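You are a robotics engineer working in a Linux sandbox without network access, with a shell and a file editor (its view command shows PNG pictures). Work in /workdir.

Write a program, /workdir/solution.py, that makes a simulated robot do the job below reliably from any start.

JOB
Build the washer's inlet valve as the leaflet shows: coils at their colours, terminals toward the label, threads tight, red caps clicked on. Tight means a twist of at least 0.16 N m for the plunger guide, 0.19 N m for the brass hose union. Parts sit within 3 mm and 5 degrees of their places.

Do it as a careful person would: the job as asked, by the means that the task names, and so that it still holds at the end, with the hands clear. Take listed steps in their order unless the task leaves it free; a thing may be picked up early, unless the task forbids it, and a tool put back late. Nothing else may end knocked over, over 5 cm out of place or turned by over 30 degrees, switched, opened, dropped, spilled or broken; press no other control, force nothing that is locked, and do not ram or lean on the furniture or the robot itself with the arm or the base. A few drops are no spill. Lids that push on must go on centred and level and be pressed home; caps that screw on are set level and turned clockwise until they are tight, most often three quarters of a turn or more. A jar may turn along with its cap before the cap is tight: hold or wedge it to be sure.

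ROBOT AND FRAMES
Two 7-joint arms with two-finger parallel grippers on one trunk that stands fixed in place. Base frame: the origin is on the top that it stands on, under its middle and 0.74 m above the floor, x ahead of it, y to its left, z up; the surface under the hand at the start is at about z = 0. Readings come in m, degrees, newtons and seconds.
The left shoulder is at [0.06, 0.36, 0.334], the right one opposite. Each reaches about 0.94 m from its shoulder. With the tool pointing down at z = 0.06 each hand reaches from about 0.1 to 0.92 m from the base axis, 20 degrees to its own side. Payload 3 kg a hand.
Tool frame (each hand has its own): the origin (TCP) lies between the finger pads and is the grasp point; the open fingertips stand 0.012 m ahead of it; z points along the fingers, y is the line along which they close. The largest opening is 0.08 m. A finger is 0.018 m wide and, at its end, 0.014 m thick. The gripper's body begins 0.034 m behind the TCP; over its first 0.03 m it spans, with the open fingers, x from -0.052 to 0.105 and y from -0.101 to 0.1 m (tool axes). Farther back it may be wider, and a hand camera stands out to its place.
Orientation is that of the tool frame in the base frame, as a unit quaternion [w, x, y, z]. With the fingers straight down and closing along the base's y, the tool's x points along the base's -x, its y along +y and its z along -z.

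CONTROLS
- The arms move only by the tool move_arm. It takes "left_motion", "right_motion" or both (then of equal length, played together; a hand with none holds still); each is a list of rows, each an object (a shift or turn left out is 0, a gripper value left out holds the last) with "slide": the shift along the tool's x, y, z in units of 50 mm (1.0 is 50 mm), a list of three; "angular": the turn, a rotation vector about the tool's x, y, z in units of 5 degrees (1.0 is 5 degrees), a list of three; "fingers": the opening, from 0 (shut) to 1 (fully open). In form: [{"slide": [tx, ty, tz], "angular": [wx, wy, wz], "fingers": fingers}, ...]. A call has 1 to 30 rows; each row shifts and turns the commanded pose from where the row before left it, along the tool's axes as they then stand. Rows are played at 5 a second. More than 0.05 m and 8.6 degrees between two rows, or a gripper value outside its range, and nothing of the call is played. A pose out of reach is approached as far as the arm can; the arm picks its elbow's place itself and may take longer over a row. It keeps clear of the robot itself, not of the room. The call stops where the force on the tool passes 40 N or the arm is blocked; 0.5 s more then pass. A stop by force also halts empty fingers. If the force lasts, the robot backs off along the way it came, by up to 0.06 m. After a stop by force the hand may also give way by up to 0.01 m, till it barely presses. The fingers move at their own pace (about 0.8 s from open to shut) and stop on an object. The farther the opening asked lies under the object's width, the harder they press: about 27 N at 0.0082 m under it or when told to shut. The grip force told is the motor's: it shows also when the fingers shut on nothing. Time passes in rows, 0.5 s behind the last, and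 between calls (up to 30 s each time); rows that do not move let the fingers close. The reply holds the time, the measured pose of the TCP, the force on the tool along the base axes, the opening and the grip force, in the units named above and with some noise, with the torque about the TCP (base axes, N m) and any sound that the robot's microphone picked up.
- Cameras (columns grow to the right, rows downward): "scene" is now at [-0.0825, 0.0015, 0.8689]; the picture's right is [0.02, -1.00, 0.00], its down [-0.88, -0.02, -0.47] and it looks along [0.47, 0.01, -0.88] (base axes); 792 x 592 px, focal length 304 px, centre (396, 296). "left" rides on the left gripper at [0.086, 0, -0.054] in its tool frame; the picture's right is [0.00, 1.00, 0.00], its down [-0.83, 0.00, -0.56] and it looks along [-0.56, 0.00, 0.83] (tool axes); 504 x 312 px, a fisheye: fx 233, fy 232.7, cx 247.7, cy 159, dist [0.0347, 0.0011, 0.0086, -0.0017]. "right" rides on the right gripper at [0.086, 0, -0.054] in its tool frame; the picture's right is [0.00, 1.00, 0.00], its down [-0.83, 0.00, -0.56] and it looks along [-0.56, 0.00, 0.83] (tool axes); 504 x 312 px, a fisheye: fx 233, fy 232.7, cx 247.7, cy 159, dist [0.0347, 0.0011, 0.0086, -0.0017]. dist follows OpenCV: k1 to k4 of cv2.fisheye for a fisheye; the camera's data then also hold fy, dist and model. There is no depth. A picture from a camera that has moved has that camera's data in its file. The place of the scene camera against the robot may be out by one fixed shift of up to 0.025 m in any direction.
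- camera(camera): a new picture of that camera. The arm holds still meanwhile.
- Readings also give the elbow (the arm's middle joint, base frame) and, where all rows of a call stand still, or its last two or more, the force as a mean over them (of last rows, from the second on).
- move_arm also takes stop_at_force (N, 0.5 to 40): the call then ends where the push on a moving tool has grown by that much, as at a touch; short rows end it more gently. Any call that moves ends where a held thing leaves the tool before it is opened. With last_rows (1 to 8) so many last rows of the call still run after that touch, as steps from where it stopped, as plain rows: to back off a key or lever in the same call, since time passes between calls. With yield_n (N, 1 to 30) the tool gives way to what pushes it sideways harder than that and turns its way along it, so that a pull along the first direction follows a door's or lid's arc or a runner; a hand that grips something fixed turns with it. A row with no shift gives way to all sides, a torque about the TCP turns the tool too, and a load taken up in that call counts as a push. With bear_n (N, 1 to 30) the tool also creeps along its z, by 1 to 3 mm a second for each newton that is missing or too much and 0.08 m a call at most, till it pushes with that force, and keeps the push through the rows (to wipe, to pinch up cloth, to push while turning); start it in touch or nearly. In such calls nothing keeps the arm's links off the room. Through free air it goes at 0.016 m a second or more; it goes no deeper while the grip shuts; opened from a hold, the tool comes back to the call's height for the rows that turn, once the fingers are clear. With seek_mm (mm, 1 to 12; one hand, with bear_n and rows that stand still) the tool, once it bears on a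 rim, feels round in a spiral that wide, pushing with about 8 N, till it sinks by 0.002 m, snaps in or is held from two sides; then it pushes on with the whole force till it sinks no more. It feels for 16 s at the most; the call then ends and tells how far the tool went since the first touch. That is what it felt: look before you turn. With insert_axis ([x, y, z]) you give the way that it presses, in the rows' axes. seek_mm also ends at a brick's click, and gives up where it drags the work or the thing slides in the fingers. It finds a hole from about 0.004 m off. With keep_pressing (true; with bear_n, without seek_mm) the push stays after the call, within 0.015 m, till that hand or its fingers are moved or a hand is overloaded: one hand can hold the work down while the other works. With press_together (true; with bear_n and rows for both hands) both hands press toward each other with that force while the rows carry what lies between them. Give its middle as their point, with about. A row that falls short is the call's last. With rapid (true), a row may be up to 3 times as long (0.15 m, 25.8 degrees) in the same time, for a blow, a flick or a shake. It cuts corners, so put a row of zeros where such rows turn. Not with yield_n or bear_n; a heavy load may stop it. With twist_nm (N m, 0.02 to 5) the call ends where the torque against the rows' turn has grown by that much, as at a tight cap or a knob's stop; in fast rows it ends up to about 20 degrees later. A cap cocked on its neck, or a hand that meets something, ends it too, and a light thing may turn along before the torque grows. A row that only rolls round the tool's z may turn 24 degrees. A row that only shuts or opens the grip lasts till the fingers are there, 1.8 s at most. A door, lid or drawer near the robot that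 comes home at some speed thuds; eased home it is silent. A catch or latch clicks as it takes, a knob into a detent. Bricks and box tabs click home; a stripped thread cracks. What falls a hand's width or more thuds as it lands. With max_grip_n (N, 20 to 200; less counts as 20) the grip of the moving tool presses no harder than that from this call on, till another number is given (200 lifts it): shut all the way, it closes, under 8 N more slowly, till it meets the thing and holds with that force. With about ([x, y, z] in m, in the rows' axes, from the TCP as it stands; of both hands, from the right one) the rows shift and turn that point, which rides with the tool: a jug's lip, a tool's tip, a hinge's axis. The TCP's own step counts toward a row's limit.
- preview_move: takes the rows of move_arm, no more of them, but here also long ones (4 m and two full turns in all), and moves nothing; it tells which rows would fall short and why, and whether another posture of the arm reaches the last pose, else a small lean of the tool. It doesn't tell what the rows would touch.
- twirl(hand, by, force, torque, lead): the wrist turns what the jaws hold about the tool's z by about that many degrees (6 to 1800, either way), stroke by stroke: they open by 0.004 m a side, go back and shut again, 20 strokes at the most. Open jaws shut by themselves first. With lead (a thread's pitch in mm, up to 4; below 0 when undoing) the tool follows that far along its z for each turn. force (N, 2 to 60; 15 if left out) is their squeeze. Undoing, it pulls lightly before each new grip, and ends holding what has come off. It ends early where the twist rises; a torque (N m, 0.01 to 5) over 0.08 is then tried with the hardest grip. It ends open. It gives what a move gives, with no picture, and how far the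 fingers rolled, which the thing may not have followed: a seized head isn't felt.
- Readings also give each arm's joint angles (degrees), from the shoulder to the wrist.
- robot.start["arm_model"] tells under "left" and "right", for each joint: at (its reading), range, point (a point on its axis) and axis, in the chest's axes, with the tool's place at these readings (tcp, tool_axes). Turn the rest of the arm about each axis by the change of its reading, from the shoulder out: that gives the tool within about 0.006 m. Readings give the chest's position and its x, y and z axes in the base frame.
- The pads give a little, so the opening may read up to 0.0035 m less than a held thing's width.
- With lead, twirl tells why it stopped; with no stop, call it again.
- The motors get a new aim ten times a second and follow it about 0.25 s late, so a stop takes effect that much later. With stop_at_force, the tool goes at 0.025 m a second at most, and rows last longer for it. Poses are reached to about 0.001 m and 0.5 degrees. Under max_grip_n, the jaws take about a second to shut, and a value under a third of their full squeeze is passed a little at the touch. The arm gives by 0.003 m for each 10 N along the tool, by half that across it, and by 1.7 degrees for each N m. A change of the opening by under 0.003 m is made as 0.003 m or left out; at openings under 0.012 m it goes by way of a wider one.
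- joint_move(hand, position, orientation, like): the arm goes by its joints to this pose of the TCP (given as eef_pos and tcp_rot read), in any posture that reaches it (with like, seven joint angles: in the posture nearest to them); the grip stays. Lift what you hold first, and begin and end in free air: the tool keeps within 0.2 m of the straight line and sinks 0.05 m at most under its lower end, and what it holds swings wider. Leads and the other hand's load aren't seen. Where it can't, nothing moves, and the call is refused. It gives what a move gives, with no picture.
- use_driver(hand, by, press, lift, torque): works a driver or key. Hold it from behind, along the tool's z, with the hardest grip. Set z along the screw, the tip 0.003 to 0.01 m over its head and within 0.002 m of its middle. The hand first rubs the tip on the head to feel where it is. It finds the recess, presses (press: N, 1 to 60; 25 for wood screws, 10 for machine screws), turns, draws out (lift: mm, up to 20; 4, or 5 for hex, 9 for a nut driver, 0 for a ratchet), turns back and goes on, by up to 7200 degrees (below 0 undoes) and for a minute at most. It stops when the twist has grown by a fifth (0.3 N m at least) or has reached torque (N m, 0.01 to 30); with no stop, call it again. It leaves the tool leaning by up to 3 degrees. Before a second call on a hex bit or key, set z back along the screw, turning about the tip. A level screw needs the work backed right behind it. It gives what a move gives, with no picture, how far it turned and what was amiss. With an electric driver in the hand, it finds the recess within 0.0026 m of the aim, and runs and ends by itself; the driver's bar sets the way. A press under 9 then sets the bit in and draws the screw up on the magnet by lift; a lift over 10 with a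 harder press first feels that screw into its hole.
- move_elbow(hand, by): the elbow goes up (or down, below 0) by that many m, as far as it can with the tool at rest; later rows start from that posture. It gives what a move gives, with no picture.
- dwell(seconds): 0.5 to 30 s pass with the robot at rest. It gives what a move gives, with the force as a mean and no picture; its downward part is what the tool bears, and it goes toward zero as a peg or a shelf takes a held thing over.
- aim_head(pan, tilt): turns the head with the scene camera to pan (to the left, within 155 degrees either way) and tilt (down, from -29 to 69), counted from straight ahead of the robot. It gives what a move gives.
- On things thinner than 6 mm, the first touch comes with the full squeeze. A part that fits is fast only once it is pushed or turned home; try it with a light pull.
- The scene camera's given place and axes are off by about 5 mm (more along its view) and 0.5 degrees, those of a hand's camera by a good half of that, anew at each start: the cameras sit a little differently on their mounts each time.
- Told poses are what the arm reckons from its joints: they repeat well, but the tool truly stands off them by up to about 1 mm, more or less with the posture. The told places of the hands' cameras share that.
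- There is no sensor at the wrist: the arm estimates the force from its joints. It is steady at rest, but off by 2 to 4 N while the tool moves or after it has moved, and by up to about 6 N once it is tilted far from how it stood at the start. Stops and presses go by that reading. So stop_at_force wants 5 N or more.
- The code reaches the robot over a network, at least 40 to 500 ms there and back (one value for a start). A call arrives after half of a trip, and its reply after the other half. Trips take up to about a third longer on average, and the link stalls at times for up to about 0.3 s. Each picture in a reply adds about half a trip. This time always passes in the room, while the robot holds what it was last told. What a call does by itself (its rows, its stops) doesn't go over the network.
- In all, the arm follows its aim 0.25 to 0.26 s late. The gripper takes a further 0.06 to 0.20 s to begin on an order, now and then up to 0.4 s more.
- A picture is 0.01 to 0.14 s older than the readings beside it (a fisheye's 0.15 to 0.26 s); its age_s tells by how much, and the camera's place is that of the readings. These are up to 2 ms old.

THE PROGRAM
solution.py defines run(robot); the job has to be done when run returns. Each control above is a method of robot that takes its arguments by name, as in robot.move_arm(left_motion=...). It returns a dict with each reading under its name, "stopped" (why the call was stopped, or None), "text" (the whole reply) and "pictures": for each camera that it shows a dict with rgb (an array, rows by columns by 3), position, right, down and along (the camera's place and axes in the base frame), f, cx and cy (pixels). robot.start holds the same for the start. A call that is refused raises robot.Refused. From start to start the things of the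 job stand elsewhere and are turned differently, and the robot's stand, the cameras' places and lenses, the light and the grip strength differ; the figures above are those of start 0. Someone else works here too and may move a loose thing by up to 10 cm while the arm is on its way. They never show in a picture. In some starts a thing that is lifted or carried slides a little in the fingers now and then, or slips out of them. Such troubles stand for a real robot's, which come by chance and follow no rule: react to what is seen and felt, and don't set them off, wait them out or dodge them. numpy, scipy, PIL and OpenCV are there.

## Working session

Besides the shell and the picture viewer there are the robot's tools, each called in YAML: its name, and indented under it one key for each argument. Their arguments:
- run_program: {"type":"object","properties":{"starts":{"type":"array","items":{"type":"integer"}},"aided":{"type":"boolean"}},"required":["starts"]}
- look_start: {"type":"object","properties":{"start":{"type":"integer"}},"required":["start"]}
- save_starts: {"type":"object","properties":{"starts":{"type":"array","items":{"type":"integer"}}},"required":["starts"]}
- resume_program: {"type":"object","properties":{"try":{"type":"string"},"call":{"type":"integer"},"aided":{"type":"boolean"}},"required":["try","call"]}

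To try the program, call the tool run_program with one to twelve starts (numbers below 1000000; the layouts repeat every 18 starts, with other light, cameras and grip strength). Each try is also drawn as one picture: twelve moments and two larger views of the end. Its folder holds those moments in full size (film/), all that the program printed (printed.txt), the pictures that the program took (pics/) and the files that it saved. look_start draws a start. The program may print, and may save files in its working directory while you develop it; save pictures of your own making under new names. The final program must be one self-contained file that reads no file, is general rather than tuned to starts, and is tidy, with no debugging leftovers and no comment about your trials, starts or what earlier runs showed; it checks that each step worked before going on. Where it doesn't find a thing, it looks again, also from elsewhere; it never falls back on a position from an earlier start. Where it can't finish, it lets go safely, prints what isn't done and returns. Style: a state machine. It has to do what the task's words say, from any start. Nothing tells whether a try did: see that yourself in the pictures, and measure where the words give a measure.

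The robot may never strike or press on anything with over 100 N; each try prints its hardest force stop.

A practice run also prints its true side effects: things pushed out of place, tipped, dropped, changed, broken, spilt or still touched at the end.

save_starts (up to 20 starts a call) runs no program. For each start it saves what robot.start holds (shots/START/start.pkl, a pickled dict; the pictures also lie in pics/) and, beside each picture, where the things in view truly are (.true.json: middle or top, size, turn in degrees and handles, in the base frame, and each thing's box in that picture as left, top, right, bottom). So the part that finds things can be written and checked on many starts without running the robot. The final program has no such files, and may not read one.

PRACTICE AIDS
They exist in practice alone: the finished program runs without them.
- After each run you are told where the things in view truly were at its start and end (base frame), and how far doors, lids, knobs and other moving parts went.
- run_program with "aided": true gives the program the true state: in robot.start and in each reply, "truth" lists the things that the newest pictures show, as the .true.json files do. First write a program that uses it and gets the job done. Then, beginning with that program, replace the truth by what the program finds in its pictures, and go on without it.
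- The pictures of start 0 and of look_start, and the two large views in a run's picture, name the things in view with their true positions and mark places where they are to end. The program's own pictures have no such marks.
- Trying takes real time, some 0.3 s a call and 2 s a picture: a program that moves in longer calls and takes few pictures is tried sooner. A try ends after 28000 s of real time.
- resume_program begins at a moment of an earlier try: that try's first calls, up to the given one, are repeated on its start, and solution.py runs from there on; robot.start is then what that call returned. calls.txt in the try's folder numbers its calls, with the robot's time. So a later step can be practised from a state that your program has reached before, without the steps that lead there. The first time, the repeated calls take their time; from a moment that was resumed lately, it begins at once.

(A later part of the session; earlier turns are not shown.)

```bash
cd /workdir; cat w/src/a_head.py w/src/b_shape.py w/src/c_models.py
```

```text
"""Builds the washer's inlet valve. Lengths are in mm, angles in degrees, poses are 4 x 4 matrices."""
import contextlib
import copy
import functools
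import itertools
from dataclasses import dataclass, replace
from enum import Enum, auto

import cv2
import numpy as np
from scipy.optimize import linear_sum_assignment
from scipy.spatial.transform import Rotation

UP = np.array([0.0, 0.0, 1.0])


# ---------------------------------------------------------------- poses

def turn(axis, angle):
    """The pose that turns by angle about the axis 'x', 'y' or 'z'."""
    i, j = {'x': (1, 2), 'y': (2, 0), 'z': (0, 1)}[axis]
    pose = np.eye(4)
    pose[i, i] = pose[j, j] = np.cos(np.radians(angle))
    pose[j, i] = np.sin(np.radians(angle))
    pose[i, j] = -pose[j, i]
    return pose


def shift(x=0.0, y=0.0, z=0.0):
    pose = np.eye(4)
    pose[:3, 3] = x, y, z
    return pose


def inverse(pose):
    back = np.eye(4)
    back[:3, :3] = pose[:3, :3].T
    back[:3, 3] = -pose[:3, :3].T @ pose[:3, 3]
    return back


def apply(pose, points):
    return np.asarray(points, float) @ pose[:3, :3].T + pose[:3, 3]


def nudge(step):
    """The pose of a shift step[:3] and a rotation vector step[3:]."""
    pose = shift(*step[:3])
    pose[:3, :3] = Rotation.from_rotvec(np.radians(step[3:])).as_matrix()
    return pose


def rotation_vector(pose):
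    return np.degrees(Rotation.from_matrix(pose[:3, :3]).as_rotvec())


def attitude(pose):
    return shift(*-pose[:3, 3]) @ pose


def lean(pose):
    """The angle between a pose's z and the vertical."""
    return np.degrees(np.arccos(np.clip(pose[2, 2], -1, 1)))


def heading(vector):
    return np.degrees(np.arctan2(vector[1], vector[0]))


def wrap(angle):
    return (angle + 180) % 360 - 180


def length(vectors):
    return np.sqrt(np.sum(np.square(vectors), axis=-1))


def apart(a, b):
    """The level distance between two poses."""
    return length(a[:2, 3] - b[:2, 3])


# ---------------------------------------------------------------- shapes

class Shape:
    """A rigid body made of cones and boxes, with the edges and paints that a camera sees of it."""

    def __init__(self, spacing=1.5):
        self.spacing = spacing
        self.cones, self.boxes, self.paints = [], [], []
        self.edges = np.zeros((0, 7))     # point, tangent, number of its curve
        self.skin = np.zeros((0, 4))      # point, number of its paint or -1

    def _edge(self, points, tangents):
        number = self.edges[-1, 6] + 1 if len(self.edges) else 0
        rows = np.column_stack([points, np.broadcast_to(tangents, points.shape), np.full(len(points), number)])
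        self.edges = np.vstack([self.edges, rows])

    def patch(self, points, paint):
        if paint and paint not in self.paints:
            self.paints.append(paint)
        points = np.reshape(points, (-1, 3))
        number = self.paints.index(paint) if paint else -1
        self.skin = np.vstack([self.skin, np.column_stack([points, np.full(len(points), number)])])
        return self

    @staticmethod
    def circle(radius, z, at, spacing):
        count = 4 * int(np.ceil(max(radius, 0.1) * np.pi / 2 / spacing))
        angle = (np.arange(count) + 0.5) * 2 * np.pi / count
        cos, sin = np.cos(angle), np.sin(angle)
        return (np.column_stack([at[0] + radius * cos, at[1] + radius * sin, np.full(count, z)]),
                np.column_stack([-sin, cos, 0 * cos]))

    def _between(self, low, high, spacing):
        count = max(1, int(round((high - low) / spacing)))
        return low + (np.arange(count) + 0.5) * (high - low) / count

    def ring(self, radius, z, at=(0, 0), paint=None):
        """A level circular edge, and the paint seen within it."""
        self._edge(*self.circle(radius, z, at, min(self.spacing, radius / 2.5)))
        if paint:
            self.patch(self.circle(radius / 2, z, at, radius / 3)[0], paint)
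        return self

    def line(self, start, end):
        start, end = np.array(start, float), np.array(end, float)
        size = length(end - start)
        self._edge(start + np.outer(self._between(0, size, self.spacing), end - start) / size, (end - start) / size)
        return self

    def frame(self, x, y, z, corner=0):
        """A level rectangle of edges, without its rounded corners."""
        for side in x:
            self.line((side, y[0] + corner, z), (side, y[1] - corner, z))
        for side in y:
            self.line((x[0] + corner, side, z), (x[1] - corner, side, z))
        return self

    def cone(self, radius, z, paint=None, at=(0, 0), rims=(0, 1)):
        """A solid of revolution between two heights; rims names the ends that show as edges."""
        radius = np.broadcast_to(radius, 2).astype(float)
        self.cones.append((*at, *radius, *z))
        for end in rims:
            self.ring(radius[end], z[end], at)
        for height in self._between(*z, 2.5 * self.spacing):
            self.patch(self.circle(np.interp(height, z, radius), height, at, 2.5 * self.spacing)[0], paint)
        for end in (0, 1):
            self.patch(self.circle(radius[end], z[end], at, 2.5 * self.spacing)[0], None)
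        return self

    def box(self, x, y, z, paint=None, corner=0, edges='top'):
        """A solid box; edges is None, 'top' or 'all'."""
        spans = np.array([x, y, z], float)
        self.boxes.append(spans)
        if edges:
            self.frame(x, y, z[1], corner)
        if edges == 'all':
            self.frame(x, y, z[0], corner)
            for u, v in itertools.product(x, y):
                self.line((u, v, z[0] + corner), (u, v, z[1] - corner))
        inner = [self._between(*span, 3 * self.spacing) for span in spans]
        for ends in itertools.product((False, True), repeat=3):
            if any(ends):
                grid = [span if end else steps for span, steps, end in zip(spans, inner, ends)]
                self.patch(list(itertools.product(*grid)), paint if sum(ends) == 1 else None)
        return self

    @property
    def middle(self):
        return (self.skin[:, :3].min(0) + self.skin[:, :3].max(0)) / 2

    def bare(self):
        """The shape without its paints, for a thing whose shine can't be relied on."""
        bare = copy.copy(self)
        bare.paints, bare.skin = [], self.skin * (1, 1, 1, 0) - (0, 0, 0, 1)
        return bare

    @property
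    def height(self):
        return self.skin[:, 2].max()

    def outline(self, eye):
        """All edges that may show from eye, the cones' silhouettes among them."""
        rows = [self.edges]
        for number, (x, y, r0, r1, z0, z1) in enumerate(self.cones):
            slope = (r1 - r0) / (z1 - z0)
            away = np.hypot(eye[0] - x, eye[1] - y)
            share = (r0 + slope * (eye[2] - z0)) / max(away, 1e-6)
            if abs(share) < 1 and z1 - z0 >= 3:
                z = self._between(z0 + 0.5, z1 - 0.5, self.spacing)
                radius = r0 + slope * (z - z0)
                for side in (-1, 1):
                    angle = np.arctan2(eye[1] - y, eye[0] - x) + side * np.arccos(share)
                    cos, sin = np.cos(angle), np.sin(angle)
                    row = np.empty((len(z), 7))
                    row[:, 0], row[:, 1], row[:, 2] = x + radius * cos, y + radius * sin, z
                    row[:, 3:] = slope * cos, slope * sin, 1, -1 - number
                    rows.append(row)
        return np.vstack(rows)

    def hides(self, points, eye, swell=-0.35):
        """Which points lie behind or in the shape, swollen by so much, as seen from eye."""
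        ray = eye - points
        ray = np.where(np.abs(ray) < 1e-9, 1e-9, ray)
        hidden = np.zeros(len(points), bool)
        for spans in self.boxes:
            a, b = (spans[:, 0] - swell - points) / ray, (spans[:, 1] + swell - points) / ray
            hidden |= np.maximum(np.minimum(a, b).max(1), 0) < np.minimum(np.maximum(a, b).min(1), 1)
        level = np.sum(ray[:, :2] ** 2, axis=1)
        for x, y, r0, r1, z0, z1 in self.cones:
            a, b = (z0 - swell - points[:, 2]) / ray[:, 2], (z1 + swell - points[:, 2]) / ray[:, 2]
            first, last = np.maximum(np.minimum(a, b), 0), np.minimum(np.maximum(a, b), 1)
            dx, dy = points[:, 0] - x, points[:, 1] - y
            t = np.clip(-(dx * ray[:, 0] + dy * ray[:, 1]) / level, first, last)
            radius = r0 + (r1 - r0) * (points[:, 2] + t * ray[:, 2] - z0) / (z1 - z0)
            hidden |= (first < last) & (np.hypot(dx + t * ray[:, 0], dy + t * ray[:, 1]) < radius + swell)
        return hidden


@dataclass(eq=False)
class Thing:
    shape: Shape
    pose: np.ndarray

    @property
    def middle(self):
        return apply(self.pose, self.shape.middle)

    def hides(self, points, eye, swell=0.5):
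        back = inverse(self.pose)
        return self.shape.hides(apply(back, points), apply(back, eye), swell)

    @property
    def skin(self):
        return apply(self.pose, self.shape.skin[:, :3])

    def solids(self):
        """The corners of each of its boxes and cones."""
        solids = [list(itertools.product(*spans)) for spans in self.shape.boxes]
        solids += [np.vstack([Shape.circle(r0, z0, (x, y), 2)[0], Shape.circle(r1, z1, (x, y), 2)[0]])
                   for x, y, r0, r1, z0, z1 in self.shape.cones]
        return [apply(self.pose, solid) for solid in solids]


# ---------------------------------------------------------------- the valve and its parts

SEAT_Y = (58.0, 0.0, -58.0)
POST_Y = (102.0, -102.0)
INLET_X = -62.0
TRAY_FLOOR, TRAY_RIM, REST_TOP = 4.0, 13.0, 14.0
PITCH, NUT = 2.0, 34.5
COLOURS = ('blue', 'yellow', 'green')


def disc(radius, z):
    return Shape.circle(radius, z, (0, 0), radius / 2)[0]


def valve_shape():
    """The valve's body on its board: the origin is on the bench under the middle seat, the label lies toward -x."""
    shape = Shape(2.0)
    shape.box((-97, 53), (-125, 125), (0, 11.5), 'dark', corner=5).frame((-97, 53), (-125, 125), 0, 5)
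    shape.box((-94, -82.3), (-108.5, 108.5), (11, 12.3), 'light')
    shape.box((-18, 18), (-110, 110), (12, 37), 'light', edges=None)
    shape.box((-60, -18), (-12.5, 12.5), (12, 30), 'light', edges=None)
    shape.cone(13.5, (12, 52), 'light', (INLET_X, 0), rims=(1,)).ring(9.5, 52, (INLET_X, 0))
    for y in SEAT_Y:
        shape.cone(12.7, (37, 50), 'light', (0, y)).ring(11, 50, (0, y))
        shape.box((18, 44), (y - 6, y + 6), (19, 31), edges=None)
    for y in POST_Y:
        shape.cone(5.6, (37, 89.5), 'light', (0, y)).cone(3.6, (89.5, 105), 'light', (0, y), rims=(1,))
    for x, y in itertools.product((-89.3, 45.2), (-117.4, 117.4)):
        shape.ring(4, 13, (x, y))
    return shape


def lettering_shape():
    """Lines that cover the valve's label."""
    shape = Shape(6.0)
    for x in np.arange(-95, -81, 0.8):
        shape.line((x, -109, 13), (x, 109, 13))
    return shape


def coil_shape(colour):
    """The origin is under the bore; the terminals point toward -x."""
    shape = Shape(1.5).box((-18, 18), (-18, 18), (0, 26), edges='all').ring(8.3, 26).patch(disc(14, 26), colour)
    shape.patch(list(itertools.product((18,), (-12, 0, 12), (8, 18))), colour)
    shape.patch(list(itertools.product((-6, 0, 6), (-18, 18), (10, 17))), 'dull')
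    shape.box((-23, -18), (-11, 11), (6, 20), 'dark', edges=None)
    for y in (-5, 5):
        shape.box((-31, -23), (y - 0.5, y + 0.5), (11, 16), edges=None).patch([(x, y, 16) for x in (-26, -28, -30)], 'glint')
    return shape


def bar_shape():
    shape = Shape(2.0).box((-14.2, 14.2), (-112.2, 112.2), (0, 5))
    shape.patch(list(itertools.product((-11, 11), range(-105, 106, 10), (5,))), 'bright')
    for y in SEAT_Y:
        shape.ring(8.3, 5, (0, y))
    for y in POST_Y:
        shape.ring(3.8, 5, (0, y))
    return shape


def tray_shape(x, y):
    """A tray that reaches so far from its middle."""
    shape = Shape(10.0).box((-x, x), (-y, y), (0, TRAY_FLOOR), edges=None)
    for side in (-1, 1):
        shape.box(sorted((side * x, side * (x - 8))), (-y, y), (0, TRAY_RIM), edges=None)
        shape.box((-x, x), sorted((side * y, side * (y - 8))), (0, TRAY_RIM), edges=None)
    return shape


@dataclass(eq=False)
class Kind:
    """How a kind of part looks, is held and goes on. Heights on the valve are those of its foot."""
    name: str
    shape: Shape
    least: float        # the lowest score that it is believed at
    width: float        # between the fingers
    tips: float         # the fingertips' height over its foot
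    entry: float        # where it first meets the valve
    rest: float         # where it comes to rest
    home: float         # where it is when fastened
    sides: int = 0      # how many ways round the fingers can take it, 0 if it is round
    squeeze: float = 9  # how far under its width the fingers are told to shut

    @property
    def twins(self):
        return [turn('z', 360 * side / max(self.sides, 1)) for side in range(max(self.sides, 1))]


@dataclass(eq=False)
class Part(Thing):
    kind: Kind

    @property
    def upright(self):
        return lean(self.pose) < 1


VALVE, LETTERING = valve_shape(), lettering_shape()
RESTS = Shape().box((-22, 22), (-88, -72), (0, REST_TOP)).box((-22, 22), (72, 88), (0, REST_TOP))
HOLDER = Shape().cone(8.5, (0, 10))

DIAPHRAGM = Kind('diaphragm', Shape(0.8).patch(disc(6.4, 14), 'bright').cone(10, (0, 2), rims=(1,))
                 .cone(7.75, (2, 14), rims=(1,)).ring(4.9, 14, paint='dark'), 0.25, 15.5, 6, 50, 46, 46, squeeze=3)
PLUNGER = Kind('plunger', Shape(0.8).cone(5, (0, 34), rims=(1,)).patch(disc(2.5, 34), 'bright'),
               0.18, 10, 22, 60, 51, 51)
GUIDE = Kind('plunger guide', Shape(1.2).cone(7.85, (21, 57), 'grey').patch(disc(12.5, 21), 'grey')
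             .cone(17, (0, 21), 'dark'), 0.16, 15.7, 37, 85, 49, 42)
COILS = {colour: Kind(f'{colour} coil', coil_shape(colour), 0.2, 36, 23, 99, 63, 63, sides=4) for colour in COLOURS}
BAR = Kind('clamp bar', bar_shape(), 0.2, 28.4, 1, 105, 89, 89, sides=2)
CAP = Kind('red cap', Shape(0.8).cone(7.85, (0, 15), 'red').patch(disc(4, 15), 'red'), 0.2, 15.7, 4, 105, 94, 94)
LIMITER = Kind('flow limiter', Shape(0.8).cone(9.2, (0, 25), 'orange').ring(6.7, 25, paint='dark')
               .patch(disc(7.9, 25), 'orange'), 0.25, 18.3, 18.5, 52, 36, 36)
STRAINER = Kind('strainer', Shape(0.8).cone(6, (0, 6), rims=()).cone(9.2, (6, 7.5), rims=(1,))
                .cone((7.5, 6), (7.5, 21), 'grey', rims=(1,)).patch(disc(3.5, 21), 'bright'), 0.2, 14, 11, 61, 55, 55)
UNION = Kind('hose union', Shape(1.2).cone(17.4, (0, 19), 'brass').cone(13, (19, 39), 'brass', rims=(1,))
             .cone((13, 6.8), (39, 43), 'brass', rims=()).cone(6.7, (43, 56), 'brass', rims=(1,)).ring(4.2, 56),
             0.22, 26, 27, 76, 46, 41)


# How each kind looks from all sides, and the tilts at which it comes to rest when it falls.
FALLEN = {
    DIAPHRAGM: (Shape(1.2).cone(7.75, (2, 14), 'grey').cone(10, (0, 2)).ring(4.9, 14).patch(disc(6.4, 14), 'bright')
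                .patch(disc(7, 0), 'dark'), (0, 20, 102, 180)),
    PLUNGER: (Shape(1.2).cone(5, (0, 34), 'grey'), (0, 90)),
    GUIDE: (Shape(1.8).cone(7.85, (21, 57), 'grey').cone(17, (0, 21), 'grey'), (0, 90, 105, 180)),
    CAP: (Shape(1.2).cone(7.85, (0, 15), 'red').ring(3.8, 0).patch(disc(3.8, 15), 'plain'), (0, 90, 180)),
    LIMITER: (Shape(1.2).cone(9.2, (0, 25), 'orange').ring(6.7, 25).patch(disc(6.7, 0), 'plain'), (0, 60, 90, 180)),
    STRAINER: (Shape(1.2).cone((7.5, 6), (7.5, 21), 'grey').cone(9.2, (6, 7.5)).cone(6, (0, 6)), (0, 101, 180)),
    UNION: (UNION.shape, (0, 90, 103)),
    BAR: (BAR.shape, (0, 25)),
    **{coil: (coil.shape, (0, 90)) for coil in COILS.values()}}


def leaflet(colours):
    """The leaflet's steps, for the colours of the three seats. Each step is a list of parts at their places on the valve."""
    seats, inlet = [(0, y) for y in SEAT_Y], (INLET_X, 0)
    steps = [[(kind, seat) for seat in seats] for kind in (DIAPHRAGM, PLUNGER, GUIDE)]
    steps += [[(COILS[colour], seat) for colour, seat in zip(colours, seats)], [(BAR, (0, 0))], [(CAP, (0, y)) for y in POST_Y]]
    steps += [[(kind, inlet)] for kind in (LIMITER, STRAINER, UNION)]
    return [[Part(kind.shape, shift(*place, kind.home), kind) for kind, place in step] for step in steps]
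```

```bash
cd /workdir; cat w/src/d_view.py w/src/e_room.py
```

```text
# ---------------------------------------------------------------- seeing

def ramp(value, zero, one):
    return np.clip((value - zero) / (one - zero), 0, 1)


# The hue of each paint, its leeway, and the saturations between which it begins to count.
HUES = {'red': (-3, 16, 0.25, 0.5), 'orange': (-39, 14, 0.36, 0.55), 'brass': (-72, 11, 0.3, 0.48),
        'yellow': (-81, 12, 0.55, 0.85), 'green': (-148, 28, 0.12, 0.4), 'blue': (132, 28, 0.2, 0.45),
        'bench': (-60, 22, 0.04, 0.12), 'tray': (141, 35, 0.04, 0.1)}


class View:
    """A picture with its camera.

    mount is the camera's true pose in its told one, white is how it shows white; covers are things that block it."""

    def __init__(self, picture, mount=None, white=1.0, covers=()):
        axes = np.array([picture['right'], picture['down'], picture['along']], float).T
        self.told = shift(*np.array(picture['position']) * 1000)
        self.told[:3, :3] = Rotation.from_matrix(axes).as_matrix()
        self.remount(np.eye(4) if mount is None else mount)
        self.white, self.covers = white, list(covers)
        self.focal = np.array([picture['f'], picture.get('fy', picture['f'])])
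        self.centre = np.array([picture['cx'], picture['cy']])
        self.dist = np.array(picture['dist']) if picture.get('model') == 'fisheye' else None
        self.range = 1200 if self.dist is None else 200
        self.rgb = np.asarray(picture['rgb'])
        self.size = np.array(self.rgb.shape[1::-1])
        self._maps = {}

    def remount(self, mount):
        self.pose = self.told @ mount
        self.eye = self.pose[:3, 3]

    def rebalance(self, white):
        self.white, self._maps = white, {}

    def pixels(self, local):
        """Where points given in the camera's axes show."""
        off = np.hypot(local[..., 0], local[..., 1]) + 1e-9
        if self.dist is None:
            scale = 1 / np.maximum(local[..., 2], 1e-3)
        else:
            angle = np.arctan2(off, local[..., 2])
            scale = angle * (1 + angle ** 2 * np.polyval(self.dist[::-1], np.minimum(angle, 1.4) ** 2)) / off
        return local[..., :2] * scale[..., None] * self.focal + self.centre

    def project(self, points):
        return self.pixels((np.asarray(points, float) - self.eye) @ self.pose[:3, :3])

    def shows(self, pixels, border=3):
        inside = np.all((pixels >= border) & (pixels <= self.size - 1 - border), axis=-1)
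        return inside if self.dist is None else inside & (length(pixels - self.centre) < 1.15 * self.focal[0])

    def map(self, name):
        """A picture derived from this one: 'tone', 'grain' or the likeness to a paint."""
        if name not in self._maps:
            self._maps[name] = self._derive(name).astype(np.float32)
        return self._maps[name]

    def _derive(self, name):
        if name == 'rgb':
            return self.rgb
        if name == 'clear':
            mask = np.zeros(self.rgb.shape[:2], np.uint8)
            for corners in (solid for cover in self.covers for solid in cover.solids()):
                cv2.fillConvexPoly(mask, cv2.convexHull(np.round(self.project(corners)).astype(np.int32)), 1)
            return self.shows(np.dstack(np.indices(mask.shape)[::-1])) & (cv2.dilate(mask, np.ones((3, 3))) == 0)
        if name == 'tone':
            return np.log(cv2.GaussianBlur(self.rgb.astype(np.float32), (0, 0), 0.6) + 25)
        if name == 'grain':
            gx, gy = (cv2.Scharr(self.map('tone'), cv2.CV_32F, *order, scale=1 / 32) for order in ((1, 0), (0, 1)))
            xx, yy, xy = (cv2.GaussianBlur((a * b).mean(2), (0, 0), 0.6) for a, b in ((gx, gx), (gy, gy), (gx, gy)))
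            return np.dstack([xx - yy, 2 * xy]) / (xx + yy + 0.025 ** 2)[..., None]
        if name == 'plain':
            return ramp(length(self.map('grain')), 0.75, 0.35)
        if name == 'lighter':
            tone = self.map('tone').mean(2)
            return tone - cv2.GaussianBlur(tone, (0, 0), 15)
        if name == 'light':
            return ramp(self.map('lighter'), -0.1, 0.25)
        if name == 'dark':
            return ramp(self.map('lighter'), 0.1, -0.25)
        if name == 'glint':
            red = self.map('tone')[..., 0]
            return ramp(cv2.dilate(red - cv2.medianBlur(red, 5), np.ones((3, 3))), 0.04, 0.15)
        if name == 'chroma':
            logs = np.log(cv2.GaussianBlur(self.rgb.astype(np.float32), (0, 0), 0.9) / self.white + 10)
            return logs[..., ::2] - logs[..., 1:2]
        chroma = self.map('chroma')
        if name == 'grey':
            return ramp(length(chroma - (-0.03, 0.05)), 0.16, 0.07)
        if name == 'dull':
            return ramp(length(chroma), 0.45, 0.25)
        if name == 'bright':
            return self.map('grey') * self.map('light')
        hue, leeway, pale, full = HUES[name]
        off = wrap(np.degrees(np.arctan2(chroma[..., 1], chroma[..., 0])) - hue)
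        return ramp(np.abs(off), 1.6 * leeway, 0.6 * leeway) * ramp(length(chroma), pale, full)

    def discount(self, things):
        """Wipes out the edges of things that are known, so that they are not taken for those of another."""
        known = np.zeros(self.rgb.shape[:2], np.uint8)
        for thing in things:
            rows, pixels, normals = self.edges(thing, [other for other in things if other is not thing])
            reach = 0.6 * thing.shape.spacing * self.focal[0] / length(apply(thing.pose, rows[:, :3]) - self.eye)
            along = normals[:, ::-1] * (1, -1) * reach[:, None]
            strokes = np.stack([pixels - along, pixels + along], axis=1)[self.shows(pixels)]
            cv2.polylines(known, np.round(strokes).astype(np.int32), False, 1, 2)
        self.map('grain')[known > 0] = 0
        return self

    def sample(self, name, pixels):
        count = pixels.size // 2
        table = np.zeros((count // 512 + 1, 512, 2), np.float32)
        table.reshape(-1, 2)[:count] = pixels.reshape(-1, 2)
        values = cv2.remap(self.map(name), table, None, cv2.INTER_LINEAR)
        return values.reshape(-1, *values.shape[2:])[:count].reshape(pixels.shape[:-1] + values.shape[2:])

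    def visible(self, thing, rows, others=()):
        """The rows (points first) of a thing that show, with their pixels."""
        rows = rows[~thing.shape.hides(rows[:, :3], apply(inverse(thing.pose), self.eye))]
        for other in others:
            rows = rows[~other.hides(apply(thing.pose, rows[:, :3]), self.eye)]
        return rows, self.project(apply(thing.pose, rows[:, :3]))

    def edges(self, thing, others=()):
        """The visible edge rows of a thing, with their pixels and their normals in the picture."""
        rows, pixels = self.visible(thing, thing.shape.outline(apply(inverse(thing.pose), self.eye)), others)
        along = self.project(apply(thing.pose, rows[:, :3] + 0.1 * rows[:, 3:6])) - pixels
        return rows, pixels, along[:, ::-1] * (1, -1) / (length(along)[:, None] + 1e-9)

    def match(self, thing, others=(), offsets=np.zeros((1, 2))):
        """How well a thing's edges and paints agree with the picture when moved by each offset in pixels.

        Gives the scores, from 0 to 1, and the share of the thing that the others and the covers leave in sight."""
        rows, pixels, normals = self.edges(thing, others)
        if len(rows) < 8:
            return np.zeros((2, len(offsets)))
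        share = len(rows) / len(self.visible(thing, thing.shape.outline(apply(inverse(thing.pose), self.eye)))[0])

        def mean(name, at, factors=None):
            some = np.s_[::1 + len(at) // (40 if factors is None else 100)]
            spots = offsets[:, None] + at[some]
            values = self.sample(name, spots)
            values = values if factors is None else np.einsum('npk,pk->np', values, factors[some])
            clear = self.sample('clear', spots)
            return (values * clear).sum(1) / (clear.sum(1) + 1e-3), clear.mean(1)

        doubled = np.column_stack([normals[:, 0] ** 2 - normals[:, 1] ** 2, 2 * normals[:, 0] * normals[:, 1]])
        edge, clear = mean('grain', pixels, doubled)
        skin, spots = self.visible(thing, thing.shape.skin[thing.shape.skin[:, 3] >= 0], others)
        paints = [mean(thing.shape.paints[int(number)], spots[skin[:, 3] == number]) for number in np.unique(skin[:, 3])]
        paint = np.prod([0.1 + 0.9 * (1 - (1 - value) * (seen > 0.1)) for value, seen in paints], axis=0)
        return np.maximum(edge, 0) * paint ** (1 / max(len(paints), 1)), share * clear

    def trace(self, thing, others, reach):
        """Pairs each edge point of a thing with the picture's edge within reach pixels across it.

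        Gives the edge rows, the pixels found, the normals and a weight for each."""
        rows, pixels, normals = self.edges(thing, others)
        rows, pixels, normals = (array[self.shows(pixels)] for array in (rows, pixels, normals))
        if not len(rows):
            return rows, pixels, normals, np.zeros(0)
        steps = np.arange(-np.ceil(reach) - 1, np.ceil(reach) + 1.1, 0.5)
        across = pixels[:, None] + steps[:, None] * normals[:, None]
        along = 0.7 * normals[:, None, ::-1] * (1, -1)
        colour = sum(self.sample('rgb', across + side * along) for side in (-1, 0, 1)) / 3
        slope = length(colour[:, 2:] - colour[:, :-2])
        before, here, after = slope[:, :-2], slope[:, 1:-1], slope[:, 2:]
        offset = steps[2:-2] + 0.25 * np.clip((before - after) / np.minimum(before - 2 * here + after, -1e-6), -1, 1)
        contrast = here / (colour.mean((1, 2))[:, None] + 25)
        merit = np.sqrt(contrast) * np.exp(-(offset / reach) ** 2) * (here >= before) * (here >= after)
        best = np.arange(len(rows)), merit.argmax(1)
        weight = (merit[best] > 0) * contrast[best] ** 2 / (contrast[best] ** 2 + 0.1 ** 2)
        return rows, pixels + offset[best][:, None] * normals, normals, weight


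def fit(thing, views, spread, others=(), reaches=(3, 2, 1.2, 1.2), pivot=None, mount=None, seeds=None):
    """Moves a thing onto its edges in the views.

    spread tells how far it is likely to be off along and about the axes of pivot, or else of the base. With mount, the
    camera's mount is fitted too, and given back. seeds are the thing as each view alone shows it: the first edges are
    taken from them."""
    spread = np.concatenate([spread, [3, 3, 4, 0.4, 0.4, 0.4] if mount is not None else np.zeros(6)])
    free, step = np.flatnonzero(spread), np.zeros(12)
    start, pivot = thing.pose, shift(*thing.pose[:3, 3]) if pivot is None else pivot

    def place(step):
        thing.pose = pivot @ nudge(step[:6]) @ inverse(pivot) @ start
        if mount is not None:
            for view in views:
                view.remount(mount @ nudge(step[6:]))

    def errors(step):
        place(step)
        return np.concatenate([np.sum((view.project(apply(thing.pose, rows[:, :3])) - found) * normals, axis=1)
                               for view, (rows, found, normals, _) in zip(views, traces)])

    for reach in reaches:
        traces = [view.trace(seed, [*others, *view.covers], 1.5 if seeds else reach)
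                  for view, seed in zip(views, seeds or itertools.repeat(thing))]
        seeds = None
        weight = np.concatenate([trace[3] for trace in traces])
        error = errors(step)
        slopes = np.column_stack([(errors(step + 0.01 * np.eye(12)[k]) - error) / 0.01 for k in free])
        change = np.zeros(len(free))
        for _ in range(6):
            weighted = slopes.T * weight / (1 + ((error + slopes @ change) / (0.5 * reach)) ** 2)
            change = -np.linalg.solve(weighted @ slopes + np.diag(spread[free] ** -2.0),
                                      weighted @ error + step[free] / spread[free] ** 2)
        step[free] += change
        place(step)
    return None if mount is None else mount @ nudge(step[6:])


def grid(low, high, step):
    """Level points between two corners."""
    return np.dstack(np.meshgrid(*(np.arange(a, b + step / 2, step) for a, b in zip(low, high)), 0.0)).reshape(-1, 3)


def scan(views, shape, turned, places, others=()):
    """Scores a shape that is turned so at each of the places. Near views count for more."""
    total, weights = np.zeros((2, len(places)))
    middle = apply(turned, shape.middle)
    painted = apply(turned, shape.skin[shape.skin[:, 3] == (0 if shape.paints else -1), :3])
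    for view in views:
        pixels, distance = view.project(places + middle), length(places + middle - view.eye)
        seen = np.flatnonzero(view.shows(pixels, 6) & (distance < 2 * view.range))
        if not len(seen):
            continue
        probes = view.project(places[seen, None] + painted[np.linspace(0, len(painted) - 1, 6).astype(int)])
        likely = seen[view.sample(shape.paints[0], probes).max(1) > 0.2] if shape.paints else seen
        score, sight = np.zeros((2, len(places)))
        sight[seen] = view.sample('clear', probes).mean(1)
        cells = np.floor((pixels[likely] - pixels[seen].mean(0)) / 24 + 0.5) @ (1, 1000)
        for cell in np.unique(cells):
            group = likely[cells == cell]
            centre = places[group].mean(0)
            score[group], sight[group] = view.match(Thing(shape, shift(*centre) @ turned), others,
                                                    pixels[group] - view.project(centre + middle))
        weight = sight ** 2 * (distance / view.range) ** -3
        total += weight * score
        weights += weight
    return total / (weights + 0.05)


def rate(views, thing, others=()):
    """How well the views show a thing where it is."""
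    return scan(views, thing.shape, attitude(thing.pose), thing.pose[None, :3, 3], others)[0]


def rate_edges(views, thing, others=()):
    return rate(views, Thing(thing.shape.bare, thing.pose), others)


def fit_height(thing, views, rises, others=()):
    """Moves a thing up by that one of the rises at which it shows best, if it does so clearly."""
    scores = [rate(views, Thing(thing.shape, shift(z=rise) @ thing.pose), others) for rise in (0, *rises)]
    say('   rises', np.round(100 * np.array(scores)).astype(int)) if max(scores) > 1.15 * scores[0] else None  #DBG
    if max(scores) > 1.25 * scores[0] + 0.06:
        thing.pose = shift(z=(0, *rises)[np.argmax(scores)]) @ thing.pose


def is_gone(view, thing, others):
    """Whether a thing should show plainly, and doesn't."""
    scores, sight = view.match(thing, others, grid((-5, -5), (5, 5), 1)[:, :2])
    say('   neighbour', thing.kind.name, scores.max(), sight.min()) if sight.min() > 0.8 and scores.max() < 0.2 else None  #DBG
    return sight.min() > 0.8 and scores.max() < 0.1


def spot(views, shape, attitudes, places, count=1, others=(), twins=(np.eye(4),), spread=None):
    """The likeliest poses of a shape that stands at one of the places, as pairs of a score and a thing.

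    twins are the turns of the shape that leave it looking nearly the same."""
    scores = np.array([scan(views, shape, turned, places, others) for turned in attitudes])
    found = []
    while len(found) < count and scores.size and scores.max() > 0:
        which, where = np.unravel_index(scores.argmax(), scores.shape)
        things = [Thing(shape, shift(*places[where]) @ attitudes[which] @ twin) for twin in twins]
        middle = things[0].middle
        near = [view for view in views if view.shows(view.project(middle)) and length(middle - view.eye) < 2 * view.range]
        for thing in things:
            fit(thing, near, spread or (1.5, 1.5, 0, 0, 0, 6 * (len(attitudes) > 1)), others, (2.5, 1.5, 1.2), shift(*middle))
        found.append(max(((rate(near, thing, others), thing) for thing in things), key=lambda pair: pair[0]))
        scores[:, length(places - places[where]) < 12] = 0
    return sorted(found, key=lambda pair: -pair[0])


# ---------------------------------------------------------------- room to move

DOWN = turn('y', 180)
LENS = np.array([86.0, 0.0, -54.0])
GAZE = np.array([-0.46, 0.0, 0.88])      # toward the middle of what the hand's camera sees past the fingers
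TALLEST = 270.0


def tool_pose(point, yaw=0.0, tilt=0.0):
    """The tool pointing down; a positive tilt swings the fingers toward the side of the hand's camera."""
    return shift(*point) @ turn('z', yaw) @ turn('y', tilt) @ DOWN


def viewpoint(target, distance, yaw, tilt):
    pose = tool_pose((0, 0, 0), yaw, tilt)
    return shift(*target - apply(pose, LENS + distance * GAZE)) @ pose


def fingers_shape(opening):
    shape = Shape(1.0)
    for side in (-1, 1):
        for inner, outer, z in ((0, 14.5, (3, 12)), (0, 17, (-5, 3)), (5, 21.5, (-14, -5)), (8, 27, (-34, -14))):
            shape.box((-9, 9), sorted(side * (opening / 2 + np.array([inner, outer]))), z, edges=None)
    return shape


def palm_shape():
    shape = Shape(2.0)
    for x, y, z in (((-20, 20), 102, (-60, -34)), ((-30, 30), 102, (-110, -60)), ((-52, -20), 18, (-90, -45)),
                    ((70, 105), 13, (-80, -46)), ((20, 80), 9, (-100, -66))):
        shape.box(x, (-y, y), z, edges=None)
    return shape.cone((64, 52), (-240, -110), rims=())


PALM = palm_shape().skin[:, :3]


@functools.lru_cache(maxsize=None)
def finger_points(opening):
    return fingers_shape(opening).skin[:, :3]


class Relief:
    """The height of the ground and of the things on it, on a grid of 1 mm."""
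    ORIGIN, SIZE = np.array([-20, -1050]), (800, 2100)
    GROWTH = np.ones((3, 3), np.uint8), cv2.getStructuringElement(cv2.MORPH_CROSS, (3, 3))

    def __init__(self, ground, things):
        self.grids, self.rooms = [(10 * np.broadcast_to(ground, self.SIZE)).astype(np.int16)], {}
        for corners in (solid for thing in things for solid in thing.solids()):
            cells = np.round((corners[:, :2] - self.ORIGIN)[:, ::-1] * 16).astype(np.int32)
            low = np.maximum(cells.min(0) // 16, 0)
            high = np.maximum(cells.max(0) // 16 + 2, 0)
            window = self.grids[0][low[1]:high[1], low[0]:high[0]]
            if window.size:
                raised = np.zeros(window.shape, np.int16)
                cv2.fillConvexPoly(raised, cv2.convexHull(cells - 16 * low), int(10 * corners[:, 2].max()), shift=4)
                np.maximum(window, raised, out=window)

    @classmethod
    def points(cls, step):
        """The middles of cells of that size, on the bench."""
        x, y = np.mgrid[:cls.SIZE[0]:step, :cls.SIZE[1]:step] + (step - 1) / 2
        return np.dstack([x + cls.ORIGIN[0], y + cls.ORIGIN[1], 0 * x])

    def height(self, points, margin=0):
        """The greatest height within margin of each point."""
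        while len(self.grids) <= margin:
            self.grids.append(cv2.dilate(self.grids[-1], self.GROWTH[len(self.grids) % 2]))
        cells = np.clip(np.round(points[..., :2] - self.ORIGIN).astype(int), 0, np.array(self.SIZE) - 1)
        return self.grids[margin][cells[..., 0], cells[..., 1]] / 10

    def gap(self, points, margin=0):
        """How far the points could sink before one of them touches."""
        return np.min(points[..., 2] - self.height(points, margin))

    def room(self, pose, opening):
        """From 0 where the hand would touch something to 6 where it has plenty of room."""
        key = (np.round(pose, 2).tobytes(), round(opening))
        if key not in self.rooms:
            palm, fingers = apply(pose, PALM), apply(pose, finger_points(round(opening)))
            self.rooms[key] = next((margin for margin in range(6) if self.gap(fingers, margin) < 0.3
                                    or self.gap(palm, 2 + 2 * margin) < 2 + margin), 6)
        return self.rooms[key]
```

```bash
cd /workdir; cat w/src/f_arm.py w/src/g_find.py
```

```text
# ---------------------------------------------------------------- the arms

class Trouble(Exception):
    """A step did not go as planned."""


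class Dropped(Trouble):
    """The part has left the fingers."""


class Arm:
    NEAREST, FARTHEST = 213, 705      # how near to the shoulder and how far from it the wrist's middle gets
    UPPER_ARM, FOREARM = 327, 393
    WRIST = np.array([0.0, 0.0, -207.0])

    def __init__(self, robot, side):
        self.robot, self.side = robot, side
        self.sign = 1 if side == 'left' else -1
        self.shoulder = np.array([60.0, 360.0 * self.sign])
        self.parking = tool_pose((330, 620 * self.sign, 330), 40 * self.sign)
        self.reading = robot.start
        self.mount, self.white, self.valve = None, 1.0, None      # known once its camera is calibrated
        self.barred, self.heard = [], ''                          # poses that it did not reach, sounds since its last grip

    def call(self, control, **arguments):
        """Gives why the call was stopped, or None."""
        self.reading = getattr(self.robot, control)(**arguments)
        self.heard += str(self.reading.get('heard') or '')
        say('   STOP', control, [k for k in arguments], self.reading['stopped'], self.reading[self.side + '_wrist_force']) if self.reading['stopped'] and ('40' in self.reading['stopped'] or not {'stop_at_force', 'twist_nm', 'seek_mm'} & set(arguments)) else None  #DBG
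        if 'left the tool' in (self.reading['stopped'] or ''):
            raise Dropped('the part slipped out of the fingers')
        return self.reading['stopped']

    @property
    def pose(self):
        w, x, y, z = self.reading[f'{self.side}_tcp_rot']
        pose = shift(*np.array(self.reading[f'{self.side}_eef_pos']) * 1000)
        pose[:3, :3] = Rotation.from_quat([x, y, z, w]).as_matrix()
        return pose

    @property
    def opening(self):
        return self.reading[f'{self.side}_gripper_width'] * 1000

    @property
    def holding(self):
        return self.reading[f'{self.side}_grasp_force'] > 0.6

    def look(self):
        picture = self.robot.camera(camera=self.side)['pictures'][self.side]
        return View(picture, self.mount, self.white, [Thing(fingers_shape(self.opening), self.pose)])

    def spoke(self, pose):
        """The level way from the shoulder to the wrist."""
        return apply(pose, self.WRIST)[:2] - self.shoulder

    def posture(self, pose):
        """With the elbow up: the distance from the shoulder to the wrist's middle, which lies 88 mm off the tool's axis,
        and how far the wrist is bent backward."""
        way = (apply(pose, self.WRIST) - (*self.shoulder, 334)) @ pose[:3, :3]
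        way[:2] *= 1 - 88 / length(way[:2])
        span, way = length(way), pose[:3, :3] @ way
        fold = np.degrees(np.arccos(np.clip((span ** 2 + self.FOREARM ** 2 - self.UPPER_ARM ** 2) / (2 * span * self.FOREARM), -1, 1)))
        forearm = turn('z', heading(way)) @ turn('y', fold + 12 - heading((length(way[:2]), way[2])))
        return span, np.degrees(np.arcsin(pose[:3, 2] @ forearm[:3, 2]))

    def easy_yaw(self, point):
        """The yaw at which the last joint is in the middle of its range."""
        return heading(point[:2] - self.shoulder) - 45 * self.sign

    def split(self, pose):
        """A pose's yaw, counted the way the last joint can turn, and its lean as a rotation vector."""
        _, _, z, w = Rotation.from_matrix((pose @ DOWN)[:3, :3]).as_quat()
        middle = self.easy_yaw(apply(pose, self.WRIST))
        yaw = middle + wrap(np.degrees(2 * np.arctan2(z, w)) - middle)
        return yaw, rotation_vector(turn('z', -yaw) @ pose @ DOWN)

    def strain(self, pose):
        """From 0 for an easy pose to 1 at the limit of what the arm is likely to reach."""
        if any(np.abs(pose - other)[:3, :3].max() < 0.15 and apart(pose, other) < 12 + 1.2 * (180 - lean(other)) for other in self.barred):
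            return np.inf
        wrist, spoke = apply(pose, self.WRIST), self.spoke(pose)
        span, bend = self.posture(pose)
        mast = length(self.shoulder + spoke * np.clip(-self.shoulder @ spoke / (spoke @ spoke), 0, 1))
        neighbour = length(np.array([wrist[:2], pose[:2, 3]]) - self.shoulder * (1, -1)).min()
        return max(0, (abs(self.split(pose)[0] - self.easy_yaw(wrist)) - 100) / 50, (197 - mast) / 35, (235 - neighbour) / 40,
                   (bend - 12) / 15, 1 + max(self.NEAREST - span, span - self.FARTHEST) / 50)

    def line(self, start, goal, step=45.0, angle=8.4):
        """The poses along the straight way from start to goal."""
        (yaw0, lean0), (yaw1, lean1) = self.split(start), self.split(goal)
        way = goal[:3, 3] - start[:3, 3]
        count = int(np.ceil(max(1e-3, length(way) / step, (abs(yaw1 - yaw0) + length(lean1 - lean0)) / angle)))
        return [shift(*start[:3, 3] + share * way) @ turn('z', yaw0 + share * (yaw1 - yaw0))
                @ nudge([0, 0, 0, *lean0 + share * (lean1 - lean0)]) @ DOWN
                for share in np.arange(1, count + 1) / count]

    def route(self, start, goal, relief, points):
        """Up, across and down to goal, so that the points, which ride with the tool, pass low over everything."""
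        poses = [start, *self.line(start, goal, 12, 4)]
        steps = np.arange(len(poses))
        for _ in range(3):
            for step, pose in enumerate(poses):
                spoke = self.spoke(pose)
                out = np.clip(self.NEAREST + 35 - self.posture(pose)[0], 0, 5 * min(step, steps[-1] - step))
                poses[step] = shift(*spoke * out / length(spoke)) @ pose
            need = np.array([pose[2, 3] + max(0, 12 - relief.gap(apply(pose, points), 9)) for pose in poses])
            need = np.max(need - 12 * np.maximum(np.abs(steps[:, None] - steps) - 1, 0), axis=1)
            need = np.minimum(np.maximum.accumulate(need), np.maximum.accumulate(need[::-1])[::-1])
            poses = [shift(z=height - pose[2, 3]) @ pose for pose, height in zip(poses, need)]
        way = [start]
        for stop in (poses[0], *poses[:-1:2], poses[-1], poses[-1], goal, goal, goal):
            way += self.line(way[-1], stop, 35)
        return way[1:]

    def rows(self, poses):
        steps = [inverse(last) @ pose for last, pose in zip([self.pose, *poses], poses)]
        return [{'slide': (step[:3, 3] / 50).tolist(), 'angular': (rotation_vector(step) / 5).tolist()} for step in steps]

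    def reaches(self, *routes):
        some = [pose for route in routes for pose in (*route[:-1:1 + len(route) // (25 // len(routes))], route[-1])]
        reply = self.robot.preview_move(**{f'{self.side}_motion': self.rows(some)})
        say('   preview', len(some), reply['text'][:230]) if 'every row is in reach' not in reply else None  #DBG
        return 'every row is in reach' in reply

    def follow(self, poses, **options):
        """Plays the poses. Gives why it was stopped, or None."""
        rows = self.rows(poses)
        for first in range(0, len(rows), 30):
            if self.call('move_arm', **{f'{self.side}_motion': rows[first:first + 30]}, **options):
                break
        return self.reading['stopped']

    def go(self, poses):
        """Plays a way through free air."""
        for way in (poses, poses[-1:] * 3):
            if self.follow(way) or not 2 < length(self.pose[:3, 3] - poses[-1][:3, 3]) < 20:
                break
        if self.reading['stopped'] or length(self.pose[:3, 3] - poses[-1][:3, 3]) > 4:
            say('   go', self.reading['stopped'], six(poses[-1], self.pose), self.reading[f'{self.side}_joint angles'])  #DBG
            raise Trouble(f'the {self.side} hand did not get where it was sent')

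    def step(self, goal, step=6):
        """Goes a short way straight to goal, and settles there."""
        self.go([*self.line(self.pose, goal, step, 7), goal, goal])

    def rise(self, height):
        self.step(shift(z=height) @ self.pose)

    def lift(self, height):
        """Rises gently. Gives whether what it holds came along."""
        return not self.follow(self.line(self.pose, shift(z=height) @ self.pose, 5), stop_at_force=15)

    def lower(self, goal, step=1.0, force=7):
        """Goes slowly straight down onto goal. Gives whether it touched something."""
        over = shift(z=self.pose[2, 3] - goal[2, 3]) @ goal
        return bool(self.follow(self.line(self.pose, over) + self.line(over, goal, step), stop_at_force=force))

    def press(self, force, **options):
        """Bears straight down with a force."""
        axis = (self.pose[:3, :3].T @ -UP).tolist()
        self.follow([self.pose] * 10, bear_n=force, insert_axis=axis, **options)

    def fingers(self, opening, force=200):
        self.heard = ''
        self.call('move_arm', **{f'{self.side}_motion': [{'fingers': float(np.clip(opening / 80, 0, 1))}]}, max_grip_n=force)

    def screw(self, angle, step, **options):
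        """Turns clockwise along the thread. Gives why it was stopped, or None."""
        return self.follow([self.pose @ shift(z=PITCH * roll / 360) @ turn('z', roll) for roll in range(step, angle + 1, step)], **options)

    @property
    def crooked(self):
        joints = self.reading[f'{self.side}_joint angles']
        return abs(joints[2]) > 25 or abs(joints[4]) > 110

    def straighten(self, goal):
        """Goes by its joints to goal, with the elbow up and the wrist untwisted. The hand has to be in free air."""
        swing, (x, y, z, w) = heading(self.spoke(goal)), Rotation.from_matrix(goal[:3, :3]).as_quat().tolist()
        self.call('joint_move', hand=self.side, position=(goal[:3, 3] / 1000).tolist(), orientation=[w, x, y, z],
                  like=[-swing * self.sign, 0, 0, 125, 0, 55, (self.split(goal)[0] - swing) * self.sign])
        say('   straightened', self.reading[f'{self.side}_joint angles'])  #DBG


# ---------------------------------------------------------------- finding things

def find_valve(view, low, high, step, yaws):
    """The likeliest pose of the valve between two corners of the bench, with its score."""
    places = grid(low, high, step)
    scores = np.array([scan([view], VALVE, turn('z', yaw), places) for yaw in yaws])
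    which, where = np.unravel_index(scores.argmax(), scores.shape)
    return scores[which, where], Thing(VALVE, shift(*places[where]) @ turn('z', yaws[which]))


def label_white(views, valve):
    """How the views show the white of the valve's label."""
    points = np.array([[-88, side * y, 12.3] for side in (-1, 1) for y in range(70, 105, 3)], float)
    colours = np.vstack([view.sample('rgb', pixels[view.shows(pixels)])
                         for view in views for pixels in [view.visible(valve, points, view.covers)[1]]])
    return np.median(colours / (colours.mean(1, keepdims=True) + 1e-6), 0)


def seat_colours(views, valve):
    """The colours of the dots at the three seats, or None if they are not plain to see."""
    patches = [[(-18.1, y + dy, z) for dy in range(-5, 6) for z in range(18, 33)] if y else
               [(x, dy, 30.1) for x in range(-38, -23) for dy in range(-5, 6)] for y in SEAT_Y]

    def likeness(patch, colour):
        shown = [view.sample(colour, pixels) * view.sample('clear', pixels)
                 for view in views for pixels in [view.visible(valve, np.array(patch, float))[1]]]
        return max(np.sort(values)[-20:].sum() / 20 for values in shown)

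    table = np.array([[likeness(patch, colour) for colour in COLOURS] for patch in patches])
    say('   dots', (table * 100).round().tolist())  #DBG
    ranked = sorted((np.prod(table[range(3), order] + 0.05), order) for order in itertools.permutations(range(3)))
    return [COLOURS[number] for number in ranked[-1][1]] if ranked[-1][0] > 4 * ranked[-2][0] else None


def wall(valve, foot):
    """The heights of the leaflet, which leans back from a line so far behind the valve."""
    return np.clip(1.7 * (apply(inverse(valve.pose), Relief.points(1))[..., 0] - foot), 0, TALLEST)


def map_bench(views, valve, known):
    """Gives the trays, and the ground's heights: whatever is not bare bench, a tray or known is taken to be tall."""
    points = Relief.points(2)
    bench, tray, weights = np.zeros((3, *points.shape[:2]), np.float32)
    for view in views:
        distance = length(points - view.eye)
        near = distance < 480
        likeness = np.zeros_like(bench)
        pixels, raised = view.project(points[near]), view.project(points[near] + 8 * UP)
        likeness[near] = view.sample('bench', pixels) * view.sample('clear', pixels)
        bench = np.maximum(bench, cv2.blur(likeness, (3, 3)))
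        weight = view.sample('clear', raised) * (distance[near] / 200) ** -4
        tray[near] += view.sample('tray', raised) * weight
        weights[near] += weight

    def patches(mask):
        mask = cv2.morphologyEx(mask.astype(np.uint8), cv2.MORPH_OPEN, np.ones((3, 3)))
        count, labels, stats, _ = cv2.connectedComponentsWithStats(mask)
        return [labels == number for number in sorted(range(1, count), key=lambda n: -stats[n, cv2.CC_STAT_AREA])[:6]]

    trays = []
    for patch in patches(tray > 0.4 * weights + 1e-3):
        middle, size, yaw = cv2.minAreaRect(points[patch][:, :2].astype(np.float32))
        if 2000 < patch.sum() and max(size) < 400 and length(middle - valve.pose[:2, 3]) < 400:
            long = size[0] > size[1]
            trays.append(Thing(tray_shape(max(size) / 2 + 1, min(size) / 2 + 1), shift(*middle) @ turn('z', yaw + 90 * (not long))))
    free = patches((bench > 0.4) | (Relief(0, [valve, *trays, *known]).height(points, 12) > 0))[0]
    rise = 3.4 * cv2.distanceTransform((~free).astype(np.uint8), cv2.DIST_L2, 5)
    local = apply(inverse(valve.pose), points)
    behind = local[~free & (local[..., 0] > 150) & (np.abs(local[..., 1]) < 100), 0]
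    ground = cv2.resize(np.minimum(rise, TALLEST), Relief.SIZE[::-1])
    return trays, np.maximum(ground, wall(valve, behind.min(initial=300)))


def find_parts(views, kinds, places, others):
    """Finds upright parts of the kinds listed. A site that looks like several kinds goes to the one that needs it most."""
    finds = []
    for kind in dict.fromkeys(kinds):
        attitudes = [turn('z', yaw) for yaw in np.arange(0, 360 / kind.sides, 10)] if kind.sides else [np.eye(4)]
        found = spot(views, kind.shape, attitudes, places, kinds.count(kind) + (1 if kind.sides else 6), others, kind.twins)
        finds += [(score / kind.least, Part(kind.shape, thing.pose, kind)) for score, thing in found]
        say('  ', kind.name, *(f'{score:.2f}@{thing.pose[0, 3]:.0f},{thing.pose[1, 3]:.0f}' for score, thing in found[:4]))  #DBG
    finds = sorted((find for find in finds if find[0] > 1), key=lambda find: find[0])
    merits, parts = np.zeros((len(kinds), len(finds))), {}
    for merit, part in finds:
        site = max(number for number, (_, other) in enumerate(finds) if length(other.middle[:2] - part.middle[:2]) < 16)
        for row in (row for row, kind in enumerate(kinds) if kind is part.kind):
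            merits[row, site], parts[row, site] = np.log(merit), part
    return [parts[pair] for pair in zip(*linear_sum_assignment(merits, maximize=True)) if pair in parts]


def lies(kind):
    """The poses in which a part may rest on level ground, with its middle over the origin."""
    shape, tilts = FALLEN[kind]
    poses = []
    for turned in [turn('y', tilt) for tilt in tilts] + [turn('x', 90)] * (kind.sides == 4):
        step = 6 if kind is BAR else 12 if kind.sides or 10 < lean(turned) < 170 else 360
        alike = kind is PLUNGER or (kind is BAR and lean(turned) < 1)
        turned = shift(*-apply(turned, shape.middle)[:2], -apply(turned, shape.skin[:, :3])[:, 2].min()) @ turned
        poses += [turn('z', yaw) @ turned for yaw in range(0, 180 if alike else 360, step)]
    return poses


def find_stray(views, kind, attitudes, places, others, count=1):
    """The likeliest poses of a part that may rest in any way at one of the places, as pairs of a score and a thing."""
    found = []
    for standing, group in itertools.groupby(attitudes, lambda pose: kind in (PLUNGER, GUIDE) and lean(pose) < 1):
        found += spot(views, kind.shape if standing else FALLEN[kind][0], list(group), places, count, others, spread=(2, 2, 2, 5, 5, 8))
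    return sorted(found, key=lambda pair: -pair[0])[:count]


def reverse(thing):
    """A round thing with its ends swapped."""
    return Thing(thing.shape, thing.pose @ shift(z=thing.shape.height) @ turn('y', 180))


def propped(thing):
    """The poses of a thing if it rests on something with one side."""
    middle = shift(*thing.middle)
    return [shift(z=abs(tilt) * thing.shape.height / 120) @ middle @ nudge([0, 0, 0, *tilt * turn('z', yaw)[:3, 0]]) @ inverse(middle) @ thing.pose
            for yaw in heading(thing.pose[:, 1]) + np.arange(0, 180, 45) for tilt in (-24, -12, 12, 24)]


def settle(thing, kind):
    """The part that a thing is: upright if it nearly is, and if round, with its y axis level."""
    axis = thing.pose[:3, 2] * (-1 if kind is PLUNGER and thing.pose[2, 2] < 0 else 1)
    tilt = np.degrees(np.arccos(np.clip(axis[2], -1, 1)))
    if tilt < 8:
        turned = turn('z', heading(thing.pose[:, 0]) * bool(kind.sides))
    else:
        turned = attitude(thing.pose) if kind.sides else turn('z', heading(axis)) @ turn('y', tilt)
    return Part(kind.shape if tilt < 8 else thing.shape, shift(*thing.middle - apply(turned, thing.shape.middle)) @ turned, kind)
```

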